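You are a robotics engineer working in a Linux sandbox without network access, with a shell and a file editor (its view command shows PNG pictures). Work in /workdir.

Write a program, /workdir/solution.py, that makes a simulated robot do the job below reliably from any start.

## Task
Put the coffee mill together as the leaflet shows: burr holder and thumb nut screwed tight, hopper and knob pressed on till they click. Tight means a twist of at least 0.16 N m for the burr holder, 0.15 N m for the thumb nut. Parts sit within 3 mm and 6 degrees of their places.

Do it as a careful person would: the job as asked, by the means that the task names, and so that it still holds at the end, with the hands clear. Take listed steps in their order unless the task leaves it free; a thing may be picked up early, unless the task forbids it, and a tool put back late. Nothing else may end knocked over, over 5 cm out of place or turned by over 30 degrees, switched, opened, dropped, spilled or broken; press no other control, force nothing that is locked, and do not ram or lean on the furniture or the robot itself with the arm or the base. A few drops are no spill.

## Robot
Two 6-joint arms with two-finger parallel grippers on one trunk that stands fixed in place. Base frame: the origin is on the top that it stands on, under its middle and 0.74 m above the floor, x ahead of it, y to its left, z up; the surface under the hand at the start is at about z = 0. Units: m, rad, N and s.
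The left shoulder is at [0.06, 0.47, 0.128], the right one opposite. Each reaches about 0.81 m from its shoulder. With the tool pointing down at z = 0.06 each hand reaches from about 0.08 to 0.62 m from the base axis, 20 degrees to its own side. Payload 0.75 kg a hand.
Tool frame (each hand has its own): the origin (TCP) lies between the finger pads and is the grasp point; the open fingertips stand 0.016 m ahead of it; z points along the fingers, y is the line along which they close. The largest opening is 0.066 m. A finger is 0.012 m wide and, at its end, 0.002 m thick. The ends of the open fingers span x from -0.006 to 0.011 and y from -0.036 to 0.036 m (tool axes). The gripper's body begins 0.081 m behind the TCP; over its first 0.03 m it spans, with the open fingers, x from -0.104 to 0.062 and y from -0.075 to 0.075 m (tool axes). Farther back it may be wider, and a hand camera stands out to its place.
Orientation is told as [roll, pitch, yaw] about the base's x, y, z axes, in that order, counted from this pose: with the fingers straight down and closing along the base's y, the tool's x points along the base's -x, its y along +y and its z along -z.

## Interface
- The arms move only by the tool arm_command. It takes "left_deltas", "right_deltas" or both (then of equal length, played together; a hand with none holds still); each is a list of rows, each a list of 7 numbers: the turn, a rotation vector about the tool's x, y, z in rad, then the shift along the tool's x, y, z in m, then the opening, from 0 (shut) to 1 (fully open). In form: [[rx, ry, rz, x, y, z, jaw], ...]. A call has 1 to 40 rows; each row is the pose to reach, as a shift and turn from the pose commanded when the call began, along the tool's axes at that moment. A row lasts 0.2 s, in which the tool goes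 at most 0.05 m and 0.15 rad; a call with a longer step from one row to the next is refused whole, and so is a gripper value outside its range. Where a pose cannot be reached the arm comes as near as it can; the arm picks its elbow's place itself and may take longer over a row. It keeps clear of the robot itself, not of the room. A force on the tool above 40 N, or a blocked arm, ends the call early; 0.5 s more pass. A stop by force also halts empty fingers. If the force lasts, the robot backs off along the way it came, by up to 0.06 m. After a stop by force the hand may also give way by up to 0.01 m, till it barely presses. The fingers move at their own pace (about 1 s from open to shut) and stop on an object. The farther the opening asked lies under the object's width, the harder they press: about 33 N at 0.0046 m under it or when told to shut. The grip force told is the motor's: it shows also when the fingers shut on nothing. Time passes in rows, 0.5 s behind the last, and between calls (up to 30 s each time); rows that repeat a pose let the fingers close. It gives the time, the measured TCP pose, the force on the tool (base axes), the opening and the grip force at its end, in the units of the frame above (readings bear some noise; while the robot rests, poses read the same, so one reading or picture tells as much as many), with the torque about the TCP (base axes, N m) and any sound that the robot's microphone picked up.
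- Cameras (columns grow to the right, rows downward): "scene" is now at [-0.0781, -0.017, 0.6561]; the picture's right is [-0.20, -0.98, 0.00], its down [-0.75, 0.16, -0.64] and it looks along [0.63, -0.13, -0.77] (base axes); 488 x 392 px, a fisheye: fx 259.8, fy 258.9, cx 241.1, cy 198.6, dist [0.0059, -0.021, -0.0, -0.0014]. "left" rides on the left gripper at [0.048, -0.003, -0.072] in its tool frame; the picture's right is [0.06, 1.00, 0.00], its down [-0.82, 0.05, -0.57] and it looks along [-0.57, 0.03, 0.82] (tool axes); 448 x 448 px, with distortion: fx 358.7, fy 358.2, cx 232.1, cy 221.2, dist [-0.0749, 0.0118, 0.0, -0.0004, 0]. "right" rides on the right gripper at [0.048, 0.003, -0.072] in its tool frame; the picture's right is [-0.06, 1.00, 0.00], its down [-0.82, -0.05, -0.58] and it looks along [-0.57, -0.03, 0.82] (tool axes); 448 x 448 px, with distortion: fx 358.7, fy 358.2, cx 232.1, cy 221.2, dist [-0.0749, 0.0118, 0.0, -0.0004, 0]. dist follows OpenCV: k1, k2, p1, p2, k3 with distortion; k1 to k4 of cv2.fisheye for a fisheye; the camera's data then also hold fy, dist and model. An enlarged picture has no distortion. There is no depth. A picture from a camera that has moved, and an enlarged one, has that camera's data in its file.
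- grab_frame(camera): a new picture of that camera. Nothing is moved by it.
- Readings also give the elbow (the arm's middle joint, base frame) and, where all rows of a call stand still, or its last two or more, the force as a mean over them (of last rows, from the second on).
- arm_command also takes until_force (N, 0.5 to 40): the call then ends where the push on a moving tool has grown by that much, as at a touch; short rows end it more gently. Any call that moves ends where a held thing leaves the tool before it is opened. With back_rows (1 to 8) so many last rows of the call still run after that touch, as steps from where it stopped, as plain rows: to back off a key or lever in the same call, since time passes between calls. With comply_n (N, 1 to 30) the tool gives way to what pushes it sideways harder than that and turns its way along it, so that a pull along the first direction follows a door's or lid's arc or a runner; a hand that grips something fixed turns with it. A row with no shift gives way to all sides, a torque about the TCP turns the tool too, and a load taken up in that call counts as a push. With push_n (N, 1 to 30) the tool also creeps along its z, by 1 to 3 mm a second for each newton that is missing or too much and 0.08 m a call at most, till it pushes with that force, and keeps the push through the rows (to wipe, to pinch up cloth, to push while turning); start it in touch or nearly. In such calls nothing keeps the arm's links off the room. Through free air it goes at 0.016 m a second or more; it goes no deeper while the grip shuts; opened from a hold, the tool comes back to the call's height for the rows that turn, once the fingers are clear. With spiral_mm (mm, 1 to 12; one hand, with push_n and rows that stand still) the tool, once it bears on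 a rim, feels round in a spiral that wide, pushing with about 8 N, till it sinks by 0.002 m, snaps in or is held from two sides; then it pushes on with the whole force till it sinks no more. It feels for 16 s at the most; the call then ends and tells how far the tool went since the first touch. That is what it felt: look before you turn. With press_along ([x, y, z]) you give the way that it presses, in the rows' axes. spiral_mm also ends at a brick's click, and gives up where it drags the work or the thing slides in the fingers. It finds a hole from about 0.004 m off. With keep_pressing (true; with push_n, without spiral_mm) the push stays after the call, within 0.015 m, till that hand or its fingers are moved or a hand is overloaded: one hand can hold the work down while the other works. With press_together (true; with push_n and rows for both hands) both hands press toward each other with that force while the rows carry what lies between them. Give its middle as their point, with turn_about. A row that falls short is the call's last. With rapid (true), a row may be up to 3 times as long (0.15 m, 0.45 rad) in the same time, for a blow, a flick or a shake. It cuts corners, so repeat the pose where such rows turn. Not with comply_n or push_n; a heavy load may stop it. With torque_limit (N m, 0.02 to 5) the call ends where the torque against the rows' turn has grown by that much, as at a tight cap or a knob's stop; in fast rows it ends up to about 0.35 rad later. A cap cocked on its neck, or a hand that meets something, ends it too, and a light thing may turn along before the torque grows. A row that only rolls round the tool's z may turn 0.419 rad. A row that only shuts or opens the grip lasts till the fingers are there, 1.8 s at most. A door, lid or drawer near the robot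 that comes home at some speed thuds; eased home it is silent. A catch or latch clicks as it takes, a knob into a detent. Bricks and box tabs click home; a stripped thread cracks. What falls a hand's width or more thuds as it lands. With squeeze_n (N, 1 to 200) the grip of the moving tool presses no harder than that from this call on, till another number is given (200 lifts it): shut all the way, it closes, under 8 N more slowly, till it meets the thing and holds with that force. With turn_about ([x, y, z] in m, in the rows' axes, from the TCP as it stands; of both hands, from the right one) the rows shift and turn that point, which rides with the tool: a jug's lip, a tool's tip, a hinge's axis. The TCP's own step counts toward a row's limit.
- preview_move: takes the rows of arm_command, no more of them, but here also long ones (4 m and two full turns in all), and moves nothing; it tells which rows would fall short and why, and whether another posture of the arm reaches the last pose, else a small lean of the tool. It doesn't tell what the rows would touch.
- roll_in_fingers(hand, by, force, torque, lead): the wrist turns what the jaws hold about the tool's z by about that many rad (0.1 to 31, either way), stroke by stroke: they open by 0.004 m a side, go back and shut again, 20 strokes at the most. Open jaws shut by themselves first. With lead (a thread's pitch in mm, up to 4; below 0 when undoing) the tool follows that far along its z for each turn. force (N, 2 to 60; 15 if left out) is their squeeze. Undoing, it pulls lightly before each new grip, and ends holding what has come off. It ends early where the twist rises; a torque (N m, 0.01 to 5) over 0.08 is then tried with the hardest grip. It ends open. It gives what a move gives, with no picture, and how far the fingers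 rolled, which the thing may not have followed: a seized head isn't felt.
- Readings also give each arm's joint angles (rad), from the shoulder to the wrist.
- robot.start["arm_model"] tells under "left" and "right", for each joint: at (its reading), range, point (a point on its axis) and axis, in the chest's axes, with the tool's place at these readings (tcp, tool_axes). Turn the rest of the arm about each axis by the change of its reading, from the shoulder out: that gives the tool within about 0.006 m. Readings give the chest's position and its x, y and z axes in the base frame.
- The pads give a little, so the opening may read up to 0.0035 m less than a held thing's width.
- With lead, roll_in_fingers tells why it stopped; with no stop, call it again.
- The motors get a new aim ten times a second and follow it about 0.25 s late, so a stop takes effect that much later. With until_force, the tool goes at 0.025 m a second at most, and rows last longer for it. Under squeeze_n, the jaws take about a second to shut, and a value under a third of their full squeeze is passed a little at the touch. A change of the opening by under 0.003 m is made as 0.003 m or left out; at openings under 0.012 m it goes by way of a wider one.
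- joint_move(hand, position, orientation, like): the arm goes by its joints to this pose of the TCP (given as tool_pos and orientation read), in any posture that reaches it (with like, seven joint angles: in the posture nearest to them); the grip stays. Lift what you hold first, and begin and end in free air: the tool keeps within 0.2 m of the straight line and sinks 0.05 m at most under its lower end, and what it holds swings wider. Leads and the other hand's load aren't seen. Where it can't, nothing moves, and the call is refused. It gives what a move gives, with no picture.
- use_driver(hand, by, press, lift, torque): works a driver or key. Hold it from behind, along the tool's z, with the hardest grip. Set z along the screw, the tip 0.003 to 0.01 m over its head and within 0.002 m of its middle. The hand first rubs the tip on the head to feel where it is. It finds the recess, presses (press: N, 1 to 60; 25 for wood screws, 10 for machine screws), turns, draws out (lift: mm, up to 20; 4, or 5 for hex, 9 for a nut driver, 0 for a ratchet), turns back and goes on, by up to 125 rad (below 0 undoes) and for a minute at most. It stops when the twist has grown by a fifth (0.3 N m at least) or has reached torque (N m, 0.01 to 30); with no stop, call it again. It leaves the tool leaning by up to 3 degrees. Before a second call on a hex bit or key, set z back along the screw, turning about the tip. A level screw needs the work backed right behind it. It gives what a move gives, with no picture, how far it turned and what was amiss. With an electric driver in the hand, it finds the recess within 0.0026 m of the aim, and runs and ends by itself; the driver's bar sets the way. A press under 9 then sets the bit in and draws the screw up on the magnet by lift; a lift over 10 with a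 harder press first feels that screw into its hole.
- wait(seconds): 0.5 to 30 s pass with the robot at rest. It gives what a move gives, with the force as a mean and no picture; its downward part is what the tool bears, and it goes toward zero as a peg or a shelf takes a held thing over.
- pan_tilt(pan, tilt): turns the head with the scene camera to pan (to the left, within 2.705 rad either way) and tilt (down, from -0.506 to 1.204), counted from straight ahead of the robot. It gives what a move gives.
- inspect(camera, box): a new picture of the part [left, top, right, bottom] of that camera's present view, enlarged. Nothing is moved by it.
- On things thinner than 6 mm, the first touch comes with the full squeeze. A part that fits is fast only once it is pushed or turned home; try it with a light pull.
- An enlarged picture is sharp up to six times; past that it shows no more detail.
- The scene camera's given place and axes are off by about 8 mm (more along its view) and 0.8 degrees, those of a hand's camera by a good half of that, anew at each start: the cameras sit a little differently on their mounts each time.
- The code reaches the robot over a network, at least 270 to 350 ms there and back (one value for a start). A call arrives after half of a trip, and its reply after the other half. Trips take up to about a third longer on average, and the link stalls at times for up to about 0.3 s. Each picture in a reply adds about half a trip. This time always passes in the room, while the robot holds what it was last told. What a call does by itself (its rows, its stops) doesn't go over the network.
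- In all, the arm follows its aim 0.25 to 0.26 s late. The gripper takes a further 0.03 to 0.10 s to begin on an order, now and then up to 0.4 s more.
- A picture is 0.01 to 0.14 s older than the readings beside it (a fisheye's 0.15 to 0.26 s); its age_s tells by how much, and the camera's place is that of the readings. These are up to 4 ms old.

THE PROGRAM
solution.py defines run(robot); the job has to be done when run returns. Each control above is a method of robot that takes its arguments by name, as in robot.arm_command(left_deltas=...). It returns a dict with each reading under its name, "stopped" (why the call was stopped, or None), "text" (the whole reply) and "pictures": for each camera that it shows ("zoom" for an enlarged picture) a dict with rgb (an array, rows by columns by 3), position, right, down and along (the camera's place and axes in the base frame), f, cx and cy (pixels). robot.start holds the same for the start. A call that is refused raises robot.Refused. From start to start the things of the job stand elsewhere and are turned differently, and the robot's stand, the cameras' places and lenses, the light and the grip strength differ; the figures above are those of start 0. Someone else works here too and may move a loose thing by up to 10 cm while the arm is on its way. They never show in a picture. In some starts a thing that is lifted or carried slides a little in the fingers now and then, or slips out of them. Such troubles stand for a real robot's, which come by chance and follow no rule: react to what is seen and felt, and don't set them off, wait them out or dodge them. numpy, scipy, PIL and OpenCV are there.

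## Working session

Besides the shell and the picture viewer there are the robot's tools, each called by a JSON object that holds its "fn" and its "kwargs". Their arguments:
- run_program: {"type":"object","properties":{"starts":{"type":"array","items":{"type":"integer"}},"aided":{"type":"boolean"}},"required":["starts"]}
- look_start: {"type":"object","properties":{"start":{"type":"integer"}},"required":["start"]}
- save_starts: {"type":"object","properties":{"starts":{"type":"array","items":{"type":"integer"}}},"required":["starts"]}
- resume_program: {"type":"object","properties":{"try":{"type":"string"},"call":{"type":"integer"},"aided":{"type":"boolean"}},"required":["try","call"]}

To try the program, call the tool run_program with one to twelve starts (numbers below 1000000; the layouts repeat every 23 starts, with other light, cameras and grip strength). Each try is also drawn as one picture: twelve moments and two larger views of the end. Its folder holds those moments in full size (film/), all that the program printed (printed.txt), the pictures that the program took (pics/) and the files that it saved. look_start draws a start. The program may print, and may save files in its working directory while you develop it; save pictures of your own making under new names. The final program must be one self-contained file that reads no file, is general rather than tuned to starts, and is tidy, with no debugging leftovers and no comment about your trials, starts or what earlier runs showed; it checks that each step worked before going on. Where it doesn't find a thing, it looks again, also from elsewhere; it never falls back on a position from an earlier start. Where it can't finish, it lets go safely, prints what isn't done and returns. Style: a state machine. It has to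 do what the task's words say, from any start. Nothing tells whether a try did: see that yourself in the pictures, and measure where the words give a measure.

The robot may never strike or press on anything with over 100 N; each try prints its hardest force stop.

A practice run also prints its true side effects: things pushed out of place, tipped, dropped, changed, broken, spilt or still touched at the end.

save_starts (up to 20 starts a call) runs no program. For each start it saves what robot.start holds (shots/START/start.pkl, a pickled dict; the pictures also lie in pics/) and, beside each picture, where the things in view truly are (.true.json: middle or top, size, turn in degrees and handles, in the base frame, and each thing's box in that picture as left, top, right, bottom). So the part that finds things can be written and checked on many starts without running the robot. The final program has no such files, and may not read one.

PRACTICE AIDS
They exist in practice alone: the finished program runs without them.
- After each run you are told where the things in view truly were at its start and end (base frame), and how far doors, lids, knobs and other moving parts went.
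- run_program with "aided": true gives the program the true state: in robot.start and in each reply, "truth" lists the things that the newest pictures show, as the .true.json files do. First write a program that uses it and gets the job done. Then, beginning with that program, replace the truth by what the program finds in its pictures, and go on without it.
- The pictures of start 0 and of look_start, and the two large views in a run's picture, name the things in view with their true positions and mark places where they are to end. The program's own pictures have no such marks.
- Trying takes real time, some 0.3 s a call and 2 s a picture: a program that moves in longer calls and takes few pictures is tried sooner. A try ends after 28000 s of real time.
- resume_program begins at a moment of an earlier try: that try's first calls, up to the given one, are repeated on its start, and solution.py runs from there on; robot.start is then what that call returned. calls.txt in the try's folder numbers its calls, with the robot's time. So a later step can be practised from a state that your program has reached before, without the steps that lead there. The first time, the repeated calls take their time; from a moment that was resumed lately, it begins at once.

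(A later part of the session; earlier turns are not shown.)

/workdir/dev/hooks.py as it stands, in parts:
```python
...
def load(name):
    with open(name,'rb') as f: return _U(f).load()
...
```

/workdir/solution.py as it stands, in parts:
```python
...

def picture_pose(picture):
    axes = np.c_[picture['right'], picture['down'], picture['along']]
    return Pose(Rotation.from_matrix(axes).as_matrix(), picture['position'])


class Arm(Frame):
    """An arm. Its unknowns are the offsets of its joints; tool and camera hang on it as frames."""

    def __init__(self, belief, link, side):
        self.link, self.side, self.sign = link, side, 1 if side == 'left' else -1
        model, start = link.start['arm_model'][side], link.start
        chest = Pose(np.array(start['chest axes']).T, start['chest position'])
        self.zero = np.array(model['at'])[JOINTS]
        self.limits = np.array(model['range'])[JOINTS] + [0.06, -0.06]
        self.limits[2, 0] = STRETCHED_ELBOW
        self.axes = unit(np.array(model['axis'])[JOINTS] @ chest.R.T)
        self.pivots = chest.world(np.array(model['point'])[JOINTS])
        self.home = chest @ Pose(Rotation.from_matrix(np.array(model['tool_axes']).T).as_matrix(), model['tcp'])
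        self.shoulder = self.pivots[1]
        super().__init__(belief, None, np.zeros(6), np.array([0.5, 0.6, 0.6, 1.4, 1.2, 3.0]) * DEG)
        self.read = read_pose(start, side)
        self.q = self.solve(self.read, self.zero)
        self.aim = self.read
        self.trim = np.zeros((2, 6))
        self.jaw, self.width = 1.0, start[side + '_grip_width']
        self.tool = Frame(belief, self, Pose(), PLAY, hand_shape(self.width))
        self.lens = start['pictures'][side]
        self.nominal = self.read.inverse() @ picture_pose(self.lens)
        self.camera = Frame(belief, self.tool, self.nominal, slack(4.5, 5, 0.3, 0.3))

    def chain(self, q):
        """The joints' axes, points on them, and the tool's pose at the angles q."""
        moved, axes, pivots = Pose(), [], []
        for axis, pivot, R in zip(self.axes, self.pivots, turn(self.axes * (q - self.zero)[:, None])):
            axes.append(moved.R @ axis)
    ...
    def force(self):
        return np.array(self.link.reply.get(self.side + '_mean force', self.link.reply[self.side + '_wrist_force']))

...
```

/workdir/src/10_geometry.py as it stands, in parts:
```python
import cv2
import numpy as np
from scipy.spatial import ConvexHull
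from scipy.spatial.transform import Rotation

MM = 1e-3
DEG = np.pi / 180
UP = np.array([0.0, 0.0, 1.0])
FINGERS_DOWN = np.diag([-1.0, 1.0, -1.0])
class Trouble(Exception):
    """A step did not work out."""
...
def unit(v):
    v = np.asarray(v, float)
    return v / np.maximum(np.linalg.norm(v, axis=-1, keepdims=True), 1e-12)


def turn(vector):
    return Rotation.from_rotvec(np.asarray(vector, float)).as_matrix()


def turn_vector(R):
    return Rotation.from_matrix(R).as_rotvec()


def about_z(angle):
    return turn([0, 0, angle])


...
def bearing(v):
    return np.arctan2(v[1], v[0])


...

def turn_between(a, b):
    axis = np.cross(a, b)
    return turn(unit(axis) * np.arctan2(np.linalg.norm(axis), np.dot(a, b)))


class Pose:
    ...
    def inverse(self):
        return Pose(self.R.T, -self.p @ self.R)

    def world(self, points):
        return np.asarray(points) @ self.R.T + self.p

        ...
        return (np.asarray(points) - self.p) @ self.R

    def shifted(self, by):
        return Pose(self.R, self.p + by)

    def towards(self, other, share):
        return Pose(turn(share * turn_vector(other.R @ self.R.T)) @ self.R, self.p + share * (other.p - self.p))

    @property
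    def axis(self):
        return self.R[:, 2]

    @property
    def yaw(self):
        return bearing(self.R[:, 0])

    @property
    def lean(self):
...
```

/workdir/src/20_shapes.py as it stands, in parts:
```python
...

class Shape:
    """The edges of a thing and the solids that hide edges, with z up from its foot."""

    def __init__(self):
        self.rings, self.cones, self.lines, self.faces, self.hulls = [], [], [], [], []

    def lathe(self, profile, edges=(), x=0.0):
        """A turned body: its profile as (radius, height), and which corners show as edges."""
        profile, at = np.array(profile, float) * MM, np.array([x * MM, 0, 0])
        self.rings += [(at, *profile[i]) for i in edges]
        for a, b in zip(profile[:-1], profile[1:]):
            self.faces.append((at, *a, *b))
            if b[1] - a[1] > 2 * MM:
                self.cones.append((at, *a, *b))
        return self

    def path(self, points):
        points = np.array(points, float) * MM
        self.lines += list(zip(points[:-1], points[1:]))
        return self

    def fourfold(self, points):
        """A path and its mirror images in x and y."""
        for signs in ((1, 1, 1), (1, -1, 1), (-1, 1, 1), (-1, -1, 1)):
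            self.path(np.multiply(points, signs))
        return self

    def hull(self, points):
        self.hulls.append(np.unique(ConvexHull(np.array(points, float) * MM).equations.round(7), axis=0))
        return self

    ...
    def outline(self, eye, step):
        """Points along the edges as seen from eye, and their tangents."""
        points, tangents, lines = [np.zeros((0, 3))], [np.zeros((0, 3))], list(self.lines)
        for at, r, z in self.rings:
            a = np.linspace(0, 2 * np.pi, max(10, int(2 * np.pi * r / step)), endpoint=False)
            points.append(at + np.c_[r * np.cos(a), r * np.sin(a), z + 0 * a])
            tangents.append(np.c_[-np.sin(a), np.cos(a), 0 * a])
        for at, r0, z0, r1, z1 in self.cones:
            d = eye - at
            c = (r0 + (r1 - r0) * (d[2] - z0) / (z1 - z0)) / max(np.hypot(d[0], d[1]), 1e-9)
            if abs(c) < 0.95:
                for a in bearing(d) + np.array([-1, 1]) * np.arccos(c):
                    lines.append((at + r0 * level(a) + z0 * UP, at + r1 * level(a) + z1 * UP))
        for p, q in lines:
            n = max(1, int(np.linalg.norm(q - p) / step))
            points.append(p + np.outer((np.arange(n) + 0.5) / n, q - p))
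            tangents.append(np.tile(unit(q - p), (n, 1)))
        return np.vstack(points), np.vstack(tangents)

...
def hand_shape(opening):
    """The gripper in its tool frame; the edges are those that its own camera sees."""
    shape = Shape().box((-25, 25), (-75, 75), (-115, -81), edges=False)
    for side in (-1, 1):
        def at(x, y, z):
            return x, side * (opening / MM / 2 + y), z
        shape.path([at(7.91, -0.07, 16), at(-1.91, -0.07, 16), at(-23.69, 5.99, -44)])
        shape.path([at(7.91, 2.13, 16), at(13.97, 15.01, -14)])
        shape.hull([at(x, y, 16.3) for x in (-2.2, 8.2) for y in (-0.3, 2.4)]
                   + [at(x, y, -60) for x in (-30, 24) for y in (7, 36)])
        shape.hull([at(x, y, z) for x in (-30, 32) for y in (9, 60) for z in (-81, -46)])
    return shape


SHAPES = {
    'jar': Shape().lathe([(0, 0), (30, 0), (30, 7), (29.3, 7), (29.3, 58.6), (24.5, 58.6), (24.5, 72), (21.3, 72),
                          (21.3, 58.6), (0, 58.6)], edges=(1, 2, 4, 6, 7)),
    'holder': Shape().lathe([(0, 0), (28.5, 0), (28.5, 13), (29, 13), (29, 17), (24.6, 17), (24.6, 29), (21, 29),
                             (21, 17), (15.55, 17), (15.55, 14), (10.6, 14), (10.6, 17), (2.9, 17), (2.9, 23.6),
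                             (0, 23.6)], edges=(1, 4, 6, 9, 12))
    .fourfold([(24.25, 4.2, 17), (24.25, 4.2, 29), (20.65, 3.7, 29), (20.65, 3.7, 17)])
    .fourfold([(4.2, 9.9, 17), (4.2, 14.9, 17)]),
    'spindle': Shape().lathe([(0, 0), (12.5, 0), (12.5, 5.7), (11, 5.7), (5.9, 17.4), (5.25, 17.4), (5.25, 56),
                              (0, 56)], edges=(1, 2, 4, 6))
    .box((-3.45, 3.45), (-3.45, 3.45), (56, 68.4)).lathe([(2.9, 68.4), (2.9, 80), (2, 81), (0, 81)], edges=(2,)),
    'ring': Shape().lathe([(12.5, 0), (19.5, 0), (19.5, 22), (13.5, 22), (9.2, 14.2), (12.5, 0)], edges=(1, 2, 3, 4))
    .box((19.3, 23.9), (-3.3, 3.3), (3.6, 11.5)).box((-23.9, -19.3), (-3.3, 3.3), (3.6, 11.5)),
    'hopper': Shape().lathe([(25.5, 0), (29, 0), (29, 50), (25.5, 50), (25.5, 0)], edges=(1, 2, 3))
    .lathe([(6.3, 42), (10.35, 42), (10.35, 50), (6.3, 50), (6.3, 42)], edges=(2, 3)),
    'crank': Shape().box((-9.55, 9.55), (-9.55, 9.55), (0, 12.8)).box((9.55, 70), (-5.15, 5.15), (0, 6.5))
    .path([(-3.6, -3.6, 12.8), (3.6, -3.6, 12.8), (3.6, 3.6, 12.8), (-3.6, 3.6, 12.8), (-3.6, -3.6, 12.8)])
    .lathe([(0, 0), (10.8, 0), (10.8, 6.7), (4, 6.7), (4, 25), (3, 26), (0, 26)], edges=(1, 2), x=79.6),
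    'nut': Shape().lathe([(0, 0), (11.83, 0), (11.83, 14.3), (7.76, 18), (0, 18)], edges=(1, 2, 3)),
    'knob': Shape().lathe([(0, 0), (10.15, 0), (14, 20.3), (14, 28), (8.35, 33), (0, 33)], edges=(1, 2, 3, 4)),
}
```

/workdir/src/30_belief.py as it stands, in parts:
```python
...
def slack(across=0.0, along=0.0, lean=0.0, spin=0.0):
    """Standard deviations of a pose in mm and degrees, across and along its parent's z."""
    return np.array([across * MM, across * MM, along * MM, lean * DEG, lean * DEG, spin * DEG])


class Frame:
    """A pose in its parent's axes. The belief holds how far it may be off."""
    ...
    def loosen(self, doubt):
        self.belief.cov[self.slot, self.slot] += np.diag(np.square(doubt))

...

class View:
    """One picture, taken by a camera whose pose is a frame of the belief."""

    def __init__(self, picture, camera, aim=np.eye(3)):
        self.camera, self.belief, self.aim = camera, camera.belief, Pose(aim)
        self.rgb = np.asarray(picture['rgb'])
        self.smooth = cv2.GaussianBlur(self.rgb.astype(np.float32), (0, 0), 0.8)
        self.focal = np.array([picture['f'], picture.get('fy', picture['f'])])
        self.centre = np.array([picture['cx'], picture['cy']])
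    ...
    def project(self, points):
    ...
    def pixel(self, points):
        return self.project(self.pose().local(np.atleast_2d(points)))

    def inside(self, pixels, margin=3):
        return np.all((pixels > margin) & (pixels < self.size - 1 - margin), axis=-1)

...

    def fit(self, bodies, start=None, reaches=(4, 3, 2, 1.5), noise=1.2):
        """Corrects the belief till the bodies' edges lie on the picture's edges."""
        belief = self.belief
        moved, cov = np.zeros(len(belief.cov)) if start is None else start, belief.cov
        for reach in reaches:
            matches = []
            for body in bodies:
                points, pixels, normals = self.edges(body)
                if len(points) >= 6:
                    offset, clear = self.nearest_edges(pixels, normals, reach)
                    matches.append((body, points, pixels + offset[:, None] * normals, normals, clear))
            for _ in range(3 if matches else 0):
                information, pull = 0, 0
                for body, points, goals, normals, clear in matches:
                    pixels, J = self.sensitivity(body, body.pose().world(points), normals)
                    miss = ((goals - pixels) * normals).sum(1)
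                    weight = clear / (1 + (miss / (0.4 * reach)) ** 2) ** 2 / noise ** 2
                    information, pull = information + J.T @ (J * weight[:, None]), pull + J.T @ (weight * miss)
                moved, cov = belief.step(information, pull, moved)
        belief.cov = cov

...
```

```bash
cd /workdir; cp -r src dev/src_old1
python3 - <<'E'
import re
p='/workdir/src/10_geometry.py'; s=open(p).read()
s=s.replace("from scipy.spatial import ConvexHull\n","from scipy.spatial import ConvexHull, cKDTree\n")
s=s.replace("import cv2\n","from itertools import combinations\n\nimport cv2\n")
s=s.replace('''    @property
    def axis(self):''','''    def upright(self):
        return Pose(turn_between(self.axis, UP) @ self.R, self.p)

    @property
    def axis(self):''')
s=s.replace('''def turn_between(a, b):''','''def between(p, q, step):
    return np.linspace(p, q, int(np.linalg.norm(q - p) / step) + 2)


def turn_between(a, b):''')
open(p,'w').write(s)

p='/workdir/src/20_shapes.py'; s=open(p).read()
s=s.replace("        self.rings, self.cones, self.lines, self.faces, self.hulls = [], [], [], [], []\n","        self.rings, self.cones, self.lines, self.faces, self.hulls = [], [], [], [], []\n        self.cloud = np.zeros((0, 3))\n")
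s=s.replace('''    """The edges of a thing and the solids that hide edges, with z up from its foot."""''','''    """A thing's edges, the solids that hide edges and a cloud of points on it, with z up from its foot."""''')
s=s.replace('''                self.cones.append((at, *a, *b))
''','''                self.cones.append((at, *a, *b))
            for r, z in between(a, b, 7 * MM):
                self.cloud = np.vstack([self.cloud, at + circle(r, z, 7 * MM)[0]])
''')
s=s.replace('''        self.hulls.append(np.unique(ConvexHull(np.array(points, float) * MM).equations.round(7), axis=0))
''','''        points = np.array(points, float) * MM
        self.hulls.append(np.unique(ConvexHull(points).equations.round(7), axis=0))
        self.cloud = np.vstack([self.cloud] + [between(p, q, 10 * MM) for p, q in combinations(points, 2)])
''')
s=s.replace('''            a = np.linspace(0, 2 * np.pi, max(10, int(2 * np.pi * r / step)), endpoint=False)
            points.append(at + np.c_[r * np.cos(a), r * np.sin(a), z + 0 * a])
            tangents.append(np.c_[-np.sin(a), np.cos(a), 0 * a])
''','''            ring, along = circle(r, z, step)
            points.append(at + ring)
            tangents.append(along)
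''')
s=s.replace('''class Shape:''','''def circle(r, z, step):
    """Points on a level circle, and its tangents there."""
    a = np.linspace(0, 2 * np.pi, max(10, int(2 * np.pi * r / step)), endpoint=False)
    return np.c_[r * np.cos(a), r * np.sin(a), z + 0 * a], np.c_[-np.sin(a), np.cos(a), 0 * a]


class Shape:''')
s=s.replace('''    shape = Shape().box((-25, 25), (-75, 75), (-115, -81), edges=False)
''','''    shape = Shape().box((-25, 25), (-75, 75), (-115, -81), edges=False)
    shape.box((-104, 62), (-25, 25), (-115, -81), edges=False)
''')
i=s.index("SHAPES = {")
s=s[:i]+'''SHAPES = {
    'jar': Shape().lathe([(0, 0), (30, 0), (30, 7), (29.15, 7), (29.15, 58.7), (24.6, 58.7), (24.6, 72), (21.3, 72),
                          (21.3, 58.7), (0, 58.7)], edges=(1, 2, 4, 6, 7)),
    'holder': Shape().lathe([(0, 0), (28.7, 0), (28.7, 13), (29.05, 13), (29.05, 17), (24.65, 17), (24.65, 29),
                             (21.2, 29), (21.2, 17), (15.6, 17), (15.6, 14), (10.7, 14), (10.7, 17), (2.9, 17),
                             (2.9, 23.6), (0, 23.6)], edges=(1, 4, 6, 7, 9, 12))
    .fourfold([(24.26, 4.35, 17), (24.26, 4.35, 29), (20.84, 3.9, 29), (20.84, 3.9, 17)])
    .fourfold([(4, 9.9, 17), (4, 14.9, 17)]),
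    'spindle': Shape().lathe([(0, 0), (12.55, 0), (12.55, 6), (11.2, 6), (5.85, 18), (5.3, 18), (5.3, 57.9),
                              (0, 57.9)], edges=(1, 2, 4, 6))
    .box((-3.4, 3.4), (-3.4, 3.4), (57.9, 70)).lathe([(2.9, 70), (2.9, 82), (1.9, 83), (0, 83)], edges=(2,)),
    'ring': Shape().lathe([(12.5, 0), (18.5, 0), (19.5, 2), (19.5, 22), (13.6, 22), (9.05, 14.8), (12.5, 0)],
                          edges=(1, 3, 4, 5))
    .fourfold([(19.2, 3.3, 11.1), (23.75, 3.3, 11.1), (23.75, 3.3, 3), (23.75, 1.75, 0), (23.75, 0, 0)])
    .fourfold([(23.75, 3.3, 11.1), (23.75, 0, 11.1)])
    .box((19, 23.75), (-3.3, 3.3), (3, 11.1), edges=False).box((-23.75, -19), (-3.3, 3.3), (3, 11.1), edges=False),
    'hopper': Shape().lathe([(25.7, 0), (29.15, 0), (29.15, 50), (25.7, 50), (25.7, 0)], edges=(1, 2, 3))
    .lathe([(6.5, 42), (10.3, 42), (10.3, 50), (6.5, 50), (6.5, 42)], edges=(2, 3)),
    'crank': Shape().box((-9.5, 9.5), (-9.5, 9.5), (0, 12)).box((9.5, 70), (-5.25, 5.25), (0, 6))
    .fourfold([(0, 3.7, 12), (3.7, 3.7, 12), (3.7, 0, 12)])
    .lathe([(0, 0), (10.95, 0), (10.95, 6.2), (4.05, 6.2), (4.05, 25), (3.05, 26), (0, 26)], edges=(1, 2, 5), x=79.6),
    'nut': Shape().lathe([(0, 0), (11.9, 0), (11.9, 14.2), (7.9, 18), (0, 18)], edges=(1, 2, 3)),
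    'knob': Shape().lathe([(0, 0), (10, 0), (14, 20.5), (14, 28), (8.3, 33), (0, 33)], edges=(1, 2, 3, 4)),
}


'''
open(p,'w').write(s)

p='/workdir/src/30_belief.py'; s=open(p).read()
s=s.replace("reaches=(4, 3, 2, 1.5), noise=1.2)","reaches=(4, 3, 2, 1.5), noise=1.6)")
s=s.replace('''    def inside(self, pixels, margin=3):''','''    def on_level(self, pixels, z):
        """The points at height z that these pixels show."""
        goal = (np.atleast_2d(pixels) - self.centre) / self.focal
        rays = np.c_[goal, np.ones(len(goal))]
        for _ in range(12):
            rays[:, :2] += goal - (self.project(rays) - self.centre) / self.focal
        pose = self.pose()
        rays = rays @ pose.R.T
        return pose.p + rays * ((z - pose.p[2]) / np.minimum(rays[:, 2:], -1e-3))

    def inside(self, pixels, margin=3):''')
s=s.rstrip()+'''


def picture_pose(picture):
    axes = np.c_[picture['right'], picture['down'], picture['along']]
    return Pose(Rotation.from_matrix(axes).as_matrix(), picture['position'])


class Camera(Frame):
    """A camera on its mount. carrier is what it rides on, as the robot reads it."""

    def __init__(self, belief, link, name, parent, carrier, picture, doubt):
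        self.link, self.name, self.lens, self.carrier = link, name, picture, carrier
        self.nominal = carrier.inverse() @ picture_pose(picture)
        super().__init__(belief, parent, self.nominal, doubt)

    def look(self, points=None, margin=0.0):
        """A new picture; with points, enlarged to show them and a margin (m) around."""
        if points is not None:
            whole = View(self.lens, self.name and self)
            pixels, depth = whole.pixel(points), np.linalg.norm(points - self.pose().p, axis=1).min()
            scale = whole.focal[0] / depth
            share = max(*((np.ptp(pixels, axis=0) + 2 * margin * scale) / whole.size), scale * FINEST_PIXEL, 1 / 6)
            if share < 0.8:
                half = share * whole.size / 2
                middle = np.clip((pixels.min(0) + pixels.max(0)) / 2, half, whole.size - half)
                box = [int(v) for v in (*(middle - half), *(middle + half))]
                picture = self.link.call('inspect', camera=self.name, box=box)['pictures']['zoom']
                aim = (self.carrier @ self.nominal).R.T @ picture_pose(picture).R
                return View(picture, self, aim if np.linalg.norm(turn_vector(aim)) > 0.7 * DEG else np.eye(3))
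        return View(self.link.call('grab_frame', camera=self.name)['pictures'][self.name], self)


'''
s=s.replace("View(self.lens, self.name and self)","View(self.lens, self)")
s=s.replace('''class View:''','''FINEST_PIXEL = 0.2 * MM


class View:''')
open(p,'w').write(s)
E
cat > src/40_arm.py <<'E'
# ------------------------------------------------------------------ arms

JOINTS = [0, 1, 3, 4, 5, 6]
FULL_OPENING = 0.066
TIP = 16 * MM
PLAY = slack(0.7, 0.9, 0.3, 0.3)
STRETCHED_ELBOW, STRAIGHT_WRIST = 0.33, 0.25
STIFFNESS = np.array([200, 225, 360, 50, 50, 12])


def read_pose(reply, side):
    angles = Rotation.from_euler('xyz', reply[side + '_orientation']).as_matrix()
    return Pose(angles @ FINGERS_DOWN, reply[side + '_tool_pos'])


class Arm(Frame):
    """An arm. Its unknowns are the offsets of its joints; tool and camera hang on it as frames."""

    def __init__(self, belief, link, side):
        self.link, self.side, self.sign = link, side, 1 if side == 'left' else -1
        model, start = link.start['arm_model'][side], link.start
        chest = Pose(np.array(start['chest axes']).T, start['chest position'])
        self.zero = np.array(model['at'])[JOINTS]
        self.limits = np.array(model['range'])[JOINTS] + [0.06, -0.06]
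        self.limits[2, 0] = STRETCHED_ELBOW
        self.axes = unit(np.array(model['axis'])[JOINTS] @ chest.R.T)
        self.pivots = chest.world(np.array(model['point'])[JOINTS])
        self.home = chest @ Pose(Rotation.from_matrix(np.array(model['tool_axes']).T).as_matrix(), model['tcp'])
        self.shoulder = self.pivots[1]
        super().__init__(belief, None, np.zeros(6), np.array([0.5, 0.6, 0.6, 1.4, 1.2, 3.0]) * DEG)
        self.read = self.aim = read_pose(start, side)
        self.q = self.solve(self.read, self.zero)
        self.trim = np.zeros((2, 6))
        self.jaw, self.width, self.load = 1.0, start[side + '_grip_width'], None
        self.tool = Frame(belief, self, Pose(), PLAY, hand_shape(self.width))
        self.camera = Camera(belief, link, side, self.tool, self.read, start['pictures'][side], slack(4.5, 5, 0.3, 0.3))

    def chain(self, q):
        """The joints' axes, points on them, and the tool's pose at the angles q."""
        moved, axes, pivots = Pose(), [], []
        for axis, pivot, R in zip(self.axes, self.pivots, turn(self.axes * (q - self.zero)[:, None])):
            axes.append(moved.R @ axis)
            pivots.append(moved.world(pivot))
            moved = moved @ Pose(R, pivot - R @ pivot)
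        return np.array(axes), np.array(pivots), moved @ self.home

    def solve(self, goal, q):
        """The angles nearest to q that give the pose, or None."""
        for _ in range(25):
            axes, pivots, pose = self.chain(q)
            miss = np.r_[goal.p - pose.p, 0.2 * turn_vector(goal.R @ pose.R.T)]
            if np.linalg.norm(miss) < 1e-6:
                return q
            J = np.vstack([np.cross(axes, pose.p - pivots).T, 0.2 * axes.T])
            step = np.linalg.solve(J.T @ J + 1e-6 * np.eye(6), J.T @ miss)
            q = q + step / max(1.0, np.abs(step).max() / 0.4)
        return None

    def pose(self):
        return self.chain(self.q + self.value)[2]

    def tool_at(self, q):
        return self.chain(q + self.value)[2] @ self.tool.value

    def nudge(self, step):
        self.value = self.value + step

    def twists(self):
        axes, pivots, _ = self.chain(self.q + self.value)
        return np.vstack([np.cross(pivots, axes).T, axes.T])

    def update(self, reply):
        """Takes in new readings. What was known of the tool's play fades as the arm moves."""
        read, told = read_pose(reply, self.side), np.array(reply[self.side + '_joint angles'])[JOINTS]
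        way = np.linalg.norm(read.p - self.read.p) / 0.15 + np.linalg.norm(turn_vector(read.R @ self.read.R.T)) / 1.5
        q = self.solve(read, told)
        self.read, self.camera.carrier, self.q = read, read, told if q is None else q
        kept = np.exp(-way - 0.03 * min(way / 0.005, 1))
        self.tool.value = Pose().towards(self.tool.value, kept)
        self.belief.cov[self.tool.slot, :] *= kept
        self.belief.cov[:, self.tool.slot] *= kept
        self.tool.loosen(PLAY * np.sqrt(1 - kept ** 2))
        width = reply[self.side + '_grip_width']
        if abs(width - self.width) > 0.2 * MM:
            self.width, self.tool.shape = width, hand_shape(width)

    def angles_for(self, goal, near=None):
        """The joint readings at which the tool truly has this pose, or None where it is out of reach.

        The wrist bends down for a tool that points down, and up for a level one.
        """
        bend = 1 if goal.axis[2] < -0.4 else -1
        if near is None:
            waist = -self.sign * bearing(goal.p - 0.2 * goal.axis - self.shoulder)
            near = np.array([waist, 0.1, 1.4, 0, 1.6, 0] if bend > 0 else [waist, -0.2, 2.6, 0, -0.85, 0])
            axes, _, pose = self.chain(near)
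            swung = turn_between(pose.axis, goal.axis) @ pose.R
            near[5] = turn_vector(goal.R @ swung.T) @ goal.axis * (axes[5] @ pose.axis)
        q = self.solve(goal @ self.tool.value.inverse(), near + self.value)
        if q is None:
            return None
        q = q - self.value
        fits = np.all((q > self.limits[:, 0]) & (q < self.limits[:, 1])) and bend * q[4] > STRAIGHT_WRIST
        return q if fits else None

    def is_level(self):
        return self.q[4] < 0

    def lag(self, q, heading):
        """How far the aim must lie off q against weight and friction, for joints that go this way (-1 to 1)."""
        _, pivots, pose = self.chain(q)
        reach = np.linalg.norm((pose.p - 0.11 * pose.axis - pivots[1])[:2]) - 0.4
        sag = np.array([0, -20 - 60 * reach, -6.5, 0, 0, 0]) * 1e-3
        band = np.array([2.3, 16 + 36 * reach, 6.5, 2.8, 3.5, 3.2]) * 1e-3
        low, high = sag - band + self.trim[0], sag + band + self.trim[1]
        return (high + low) / 2 + heading * np.maximum(high - low, 0) / 2

    def strain(self, q, push):
        """How far the aim must lie off q for the tool to push down with this force."""
        axes, pivots, pose = self.chain(q)
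        return np.cross(axes, pose.p - pivots) @ -UP * (push + min(push, 3.0)) / STIFFNESS

    def command(self, rows, aim, **options):
        """Sends rows that end at aim, and tells whether all of them ran."""
        reply = self.link.call('arm_command', **{self.side + '_deltas': [[*row, self.jaw] for row in rows]}, **options)
        self.aim = aim
        whole = not reply['stopped'] and 'out of reach' not in reply['text']
        if not whole:
            self.swing(self.q)
        if self.load and self.width < self.load.width - 4 * MM:
            lost, self.load = self.load, None
            lost.forget()
            raise Trouble(f'the {lost.name} has left the {self.side} hand')
        return whole

    def rows(self, aims):
        rows, last = [], self.aim
        for aim in aims:
            n = int(max(np.linalg.norm(aim.p - last.p) / 0.048, np.linalg.norm(turn_vector(aim.R @ last.R.T)) / 0.145))
            for k in range(n + 1):
                step = self.aim.inverse() @ last.towards(aim, (k + 1) / (n + 1))
                rows.append([*turn_vector(step.R), *step.p])
            last = aim
        return rows

    def follow(self, path, push=None):
        """Goes through these joint angles, leading each joint against its friction, and comes to rest there.

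        push is the downward force to hold; None says that the way is free, so that the friction can be learnt.
        """
        aims, heading, turned = [], np.zeros(6), self.q.copy()
        for i, q in enumerate(path):
            ahead = path[min(i + 1, len(path) - 1)] - turned
            heading = np.where(np.abs(ahead) > 0.6e-3, np.sign(ahead), heading)
            turned = np.where(np.abs(ahead) > 0.6e-3, q, turned)
            aims.append(self.chain(q + self.lag(q, heading) + self.strain(q, push or 0))[2])
        aims += [aims[-1]] * 2 + [self.chain(q + self.lag(q, 0) + self.strain(q, push or 0))[2]]
        while aims:
            n = next((k for k in range(1, len(aims)) if np.linalg.norm(turn_vector(aims[k].R @ self.aim.R.T)) > 2.8),
                     len(aims))
            while n > 1 and len(self.rows(aims[:n])) > 40:
                n = min(n - 1, 36)
            if not self.command(self.rows(aims[:n]), aims[n - 1]):
                raise Trouble(f'the {self.side} arm was stopped on its way')
            aims = aims[n:]
        if push is None:
            self.trim[(heading > 0).astype(int), range(6)] += 0.7 * np.abs(heading) * np.clip(q - self.q, -6e-3, 6e-3)
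            self.trim = np.clip(self.trim, -8e-3, 8e-3)

    def line(self, start, q, goal, step):
        """Joint angles along a straight way from the pose start (at q) to goal."""
        end = self.angles_for(goal)
        if end is None:
            raise Trouble(f'the {self.side} hand cannot reach {np.round(goal.p, 3)}')
        roll = (end[5] - q[5]) * (self.chain(q)[0][5] @ start.axis)
        unrolled = goal @ Pose(about_z(-roll))
        angle = np.linalg.norm(turn_vector(unrolled.R @ start.R.T)) + abs(roll)
        n = int(max(np.linalg.norm(goal.p - start.p) / step, angle / 0.12)) + 1
        path = []
        for k in range(1, n + 1):
            guess = q + (end - q) / (n + 1 - k)
            found = self.angles_for(start.towards(unrolled, k / n) @ Pose(about_z(k / n * roll)), guess)
            q = guess if found is None else found
            path.append(q)
        return path

    def go(self, *goals, step=0.025, push=None):
        """Takes the tool along straight lines through these true poses."""
        path, start, q = [], self.tool.pose(), self.q
        for goal in goals:
            path += self.line(start, q, goal, step)
            start, q = goal, path[-1]
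        if len(path) > 3:
            path[-1:] = [path[-2] + (path[-1] - path[-2]) * share for share in (0.65, 0.92, 1.0)]
        self.follow(path, push)

    def settle(self, goal, within=0.7 * MM):
        """Corrects the tool's pose till it is as near to goal as asked."""
        for _ in range(3):
            miss = goal.inverse() @ self.tool.pose()
            if np.linalg.norm(miss.p * [1, 1, 0.6]) < within and np.linalg.norm(turn_vector(miss.R)) < 0.7 * DEG:
                break
            self.go(goal)

    def press(self, force):
        """Stays where it is and pushes down with this force."""
        self.follow([self.q] * 2, force)

    def roll(self, angle, rate=0.4, **options):
        """Turns the wrist alone, clockwise as seen from behind the hand; tells whether it went all the way."""
        rows = int(abs(angle) / rate) + 1
        for steps in np.array_split(np.full(rows, angle / rows), int(max(abs(angle) / 3.0, rows / 39)) + 1):
            turns = np.cumsum([*steps, 0])
            if not self.command([[0, 0, a, 0, 0, 0] for a in turns], self.aim @ Pose(about_z(turns[-1])), **options):
                return False
        return True

    def swing(self, q):
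        """Goes by the joints to these angles. This also ties the aim to a known pose."""
        aim = self.chain(q + self.lag(q, 0))[2]
        self.link.call('joint_move', hand=self.side, position=list(aim.p), like=list(np.insert(q, 2, 0.0)),
                       orientation=list(Rotation.from_matrix(aim.R @ FINGERS_DOWN).as_euler('xyz')))
        self.aim = aim

    def open(self, opening):
        """Opens the fingers this wide; 0 shuts them with all their force."""
        self.jaw = float(np.clip(opening / FULL_OPENING, 0, 1))
        self.command([[0] * 6] * 2, self.aim)

    def twist(self):
        """The torque with which the held thing resists a clockwise turn."""
        return self.link.reply[self.side + '_wrist_torque'][2]


class Link:
    """Passes calls to the robot, hands the readings to the arms and keeps what was heard."""

    def __init__(self, robot):
        self.robot, self.start, self.reply, self.arms, self.heard = robot, robot.start, robot.start, [], ''

    def call(self, name, **arguments):
        try:
            reply = getattr(self.robot, name)(**arguments)
        except self.robot.Refused as refusal:
            raise Trouble(f'{name} was refused: {refusal}') from None
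        self.heard += f" {reply['heard']}" if reply.get('heard') else ''
        if 'left_tool_pos' in reply:
            self.reply = reply
            for arm in self.arms:
                arm.update(reply)
        return reply


E
python3 - <<'E'
import json,glob,numpy as np
for i in range(23):
    T=json.load(open(f'/workdir/shots/{i}/pics/000_scene.true.json'))['things']
    l=[t for t in T if t['name']=='leaflet']
    if l: print(i,l[0]['centre'],l[0]['yaw'],l[0]['tilt'],end=' | ')
import pickle
s=pickle.load(open('/workdir/shots/0/start.pkl','rb')); print(s['arm_model']['left']['range'],s['arm_model']['right']['range'])
E
```

```text
0 [0.59, -0.186, 0.133] -80.0 0 | 1 [0.579, -0.344, 0.133] -92.0 0 | 2 [0.592, -0.2, 0.133] -86.0 0 | 3 [0.559, 0.021, 0.133] -96.0 0 | 4 [0.573, -0.087, 0.133] -93.0 0 | 5 [0.556, -0.09, 0.133] -94.0 0 | 6 [0.575, -0.32, 0.133] -88.0 0 | 7 [0.582, -0.048, 0.133] -91.0 0 | 8 [0.582, -0.155, 0.133] -87.0 0 | 9 [0.597, -0.286, 0.133] -96.0 0 | 10 [0.597, -0.071, 0.133] -88.0 0 | 11 [0.591, -0.129, 0.133] -99.0 0 | 12 [0.591, -0.07, 0.133] -88.0 0 | 13 [0.596, 0.053, 0.133] -88.0 0 | 14 [0.557, -0.065, 0.133] -92.0 0 | 15 [0.571, -0.22, 0.133] -98.0 0 | 16 [0.604, -0.153, 0.133] -85.0 0 | 17 [0.577, -0.051, 0.133] -93.0 0 | 18 [0.557, 0.044, 0.133] -91.0 0 | 19 [0.603, -0.079, 0.133] -92.0 0 | 20 [0.609, -0.052, 0.133] -84.0 0 | 21 [0.591, -0.063, 0.133] -91.0 0 | 22 [0.58, -0.113, 0.133] -99.0 0 | [[-3.05433, 3.05433], [-1.81514, 1.22173], [0.0, 0.0], [0.03491, 3.10669], [-3.05433, 3.05433], [-1.8326, 2.19911], [-3.05433, 3.05433]] [[-3.05433, 3.05433], [-1.81514, 1.22173], [0.0, 0.0], [0.03491, 3.10669], [-3.05433, 3.05433], [-1.8326, 2.19911], [-3.05433, 3.05433]]
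```

```bash
cd /workdir; ls -la . src dev; wc -l src/*
```

```text
.:
total 84
drwxr-xr-x  8 agent agent  4096 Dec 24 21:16 .
drwxr-xr-x 22 root  root   4096 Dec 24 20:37 ..
drwxr-xr-x  3 agent agent  4096 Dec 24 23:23 dev
drwxr-xr-x  2 agent agent  4096 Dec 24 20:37 pics
drwxr-xr-x 30 agent agent  4096 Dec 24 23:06 runs
drwxr-xr-x 25 agent agent  4096 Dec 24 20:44 shots
-rw-r--r--  1 agent agent 48799 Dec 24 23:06 solution.py
drwxr-xr-x  2 agent agent  4096 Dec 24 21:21 src
drwxr-xr-x  3 agent agent  4096 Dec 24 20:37 start0

dev:
total 612
drwxr-xr-x 3 agent agent   4096 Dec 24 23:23 .
drwxr-xr-x 8 agent agent   4096 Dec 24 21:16 ..
-rw-r--r-- 1 agent agent    541 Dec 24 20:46 base0.py
-rw-r--r-- 1 agent agent    634 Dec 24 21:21 build.py
-rw-r--r-- 1 agent agent 460091 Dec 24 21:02 cal1.pkl
-rw-r--r-- 1 agent agent   2285 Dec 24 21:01 cal1.py
-rw-r--r-- 1 agent agent   2094 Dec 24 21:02 cal2.py
-rw-r--r-- 1 agent agent   4960 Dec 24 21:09 dims.py
-rw-r--r-- 1 agent agent   5025 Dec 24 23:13 dims2.py
-rw-r--r-- 1 agent agent   2484 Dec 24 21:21 e1.py
-rw-r--r-- 1 agent agent   1614 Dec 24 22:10 e10.py
-rw-r--r-- 1 agent agent   1990 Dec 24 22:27 e11.py
-rw-r--r-- 1 agent agent   1265 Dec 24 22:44 e12.py
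-rw-r--r-- 1 agent agent   2795 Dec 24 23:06 e13.py
-rw-r--r-- 1 agent agent    874 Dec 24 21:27 e2.py
-rw-r--r-- 1 agent agent    638 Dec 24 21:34 e3.py
-rw-r--r-- 1 agent agent   1226 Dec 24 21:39 e4.py
-rw-r--r-- 1 agent agent   2572 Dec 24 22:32 e5.py
-rw-r--r-- 1 agent agent    893 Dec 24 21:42 e6.py
-rw-r--r-- 1 agent agent   1076 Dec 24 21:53 e7.py
-rw-r--r-- 1 agent agent   1411 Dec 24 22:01 e8.py
-rw-r--r-- 1 agent agent   2025 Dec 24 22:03 e9.py
-rw-r--r-- 1 agent agent   1671 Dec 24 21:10 fing.py
-rw-r--r-- 1 agent agent   4064 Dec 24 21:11 fing2.py
-rw-r--r-- 1 agent agent    900 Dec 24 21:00 fit1.py
-rw-r--r-- 1 agent agent   4810 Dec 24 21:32 hooks.py
-rw-r--r-- 1 agent agent   1929 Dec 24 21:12 lag.py
-rw-r--r-- 1 agent agent    174 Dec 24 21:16 lib.py
-rw-r--r-- 1 agent agent    532 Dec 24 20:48 mont.py
-rwxr-xr-x 1 agent agent    151 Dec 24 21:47 p
-rw-r--r-- 1 agent agent   1025 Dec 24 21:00 shapes.py
-rw-r--r-- 1 agent agent    935 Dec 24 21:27 show.py
-rw-r--r-- 1 agent agent   1030 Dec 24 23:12 show2.py
drwxr-xr-x 2 agent agent   4096 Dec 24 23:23 src_old1
-rw-r--r-- 1 agent agent   1201 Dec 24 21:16 t_ekf.py
-rw-r--r-- 1 agent agent  10493 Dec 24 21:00 vision.py

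src:
total 52
drwxr-xr-x 2 agent agent  4096 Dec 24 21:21 .
drwxr-xr-x 8 agent agent  4096 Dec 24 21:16 ..
-rw-r--r-- 1 agent agent  2387 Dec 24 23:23 10_geometry.py
-rw-r--r-- 1 agent agent  7585 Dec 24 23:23 20_shapes.py
-rw-r--r-- 1 agent agent 15181 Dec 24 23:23 30_belief.py
-rw-r--r-- 1 agent agent 12238 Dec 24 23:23 40_arm.py
-rw-r--r-- 1 agent agent  3865 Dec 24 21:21 60_bench.py
  100 src/10_geometry.py
  141 src/20_shapes.py
  305 src/30_belief.py
  253 src/40_arm.py
   79 src/60_bench.py
  878 total
```

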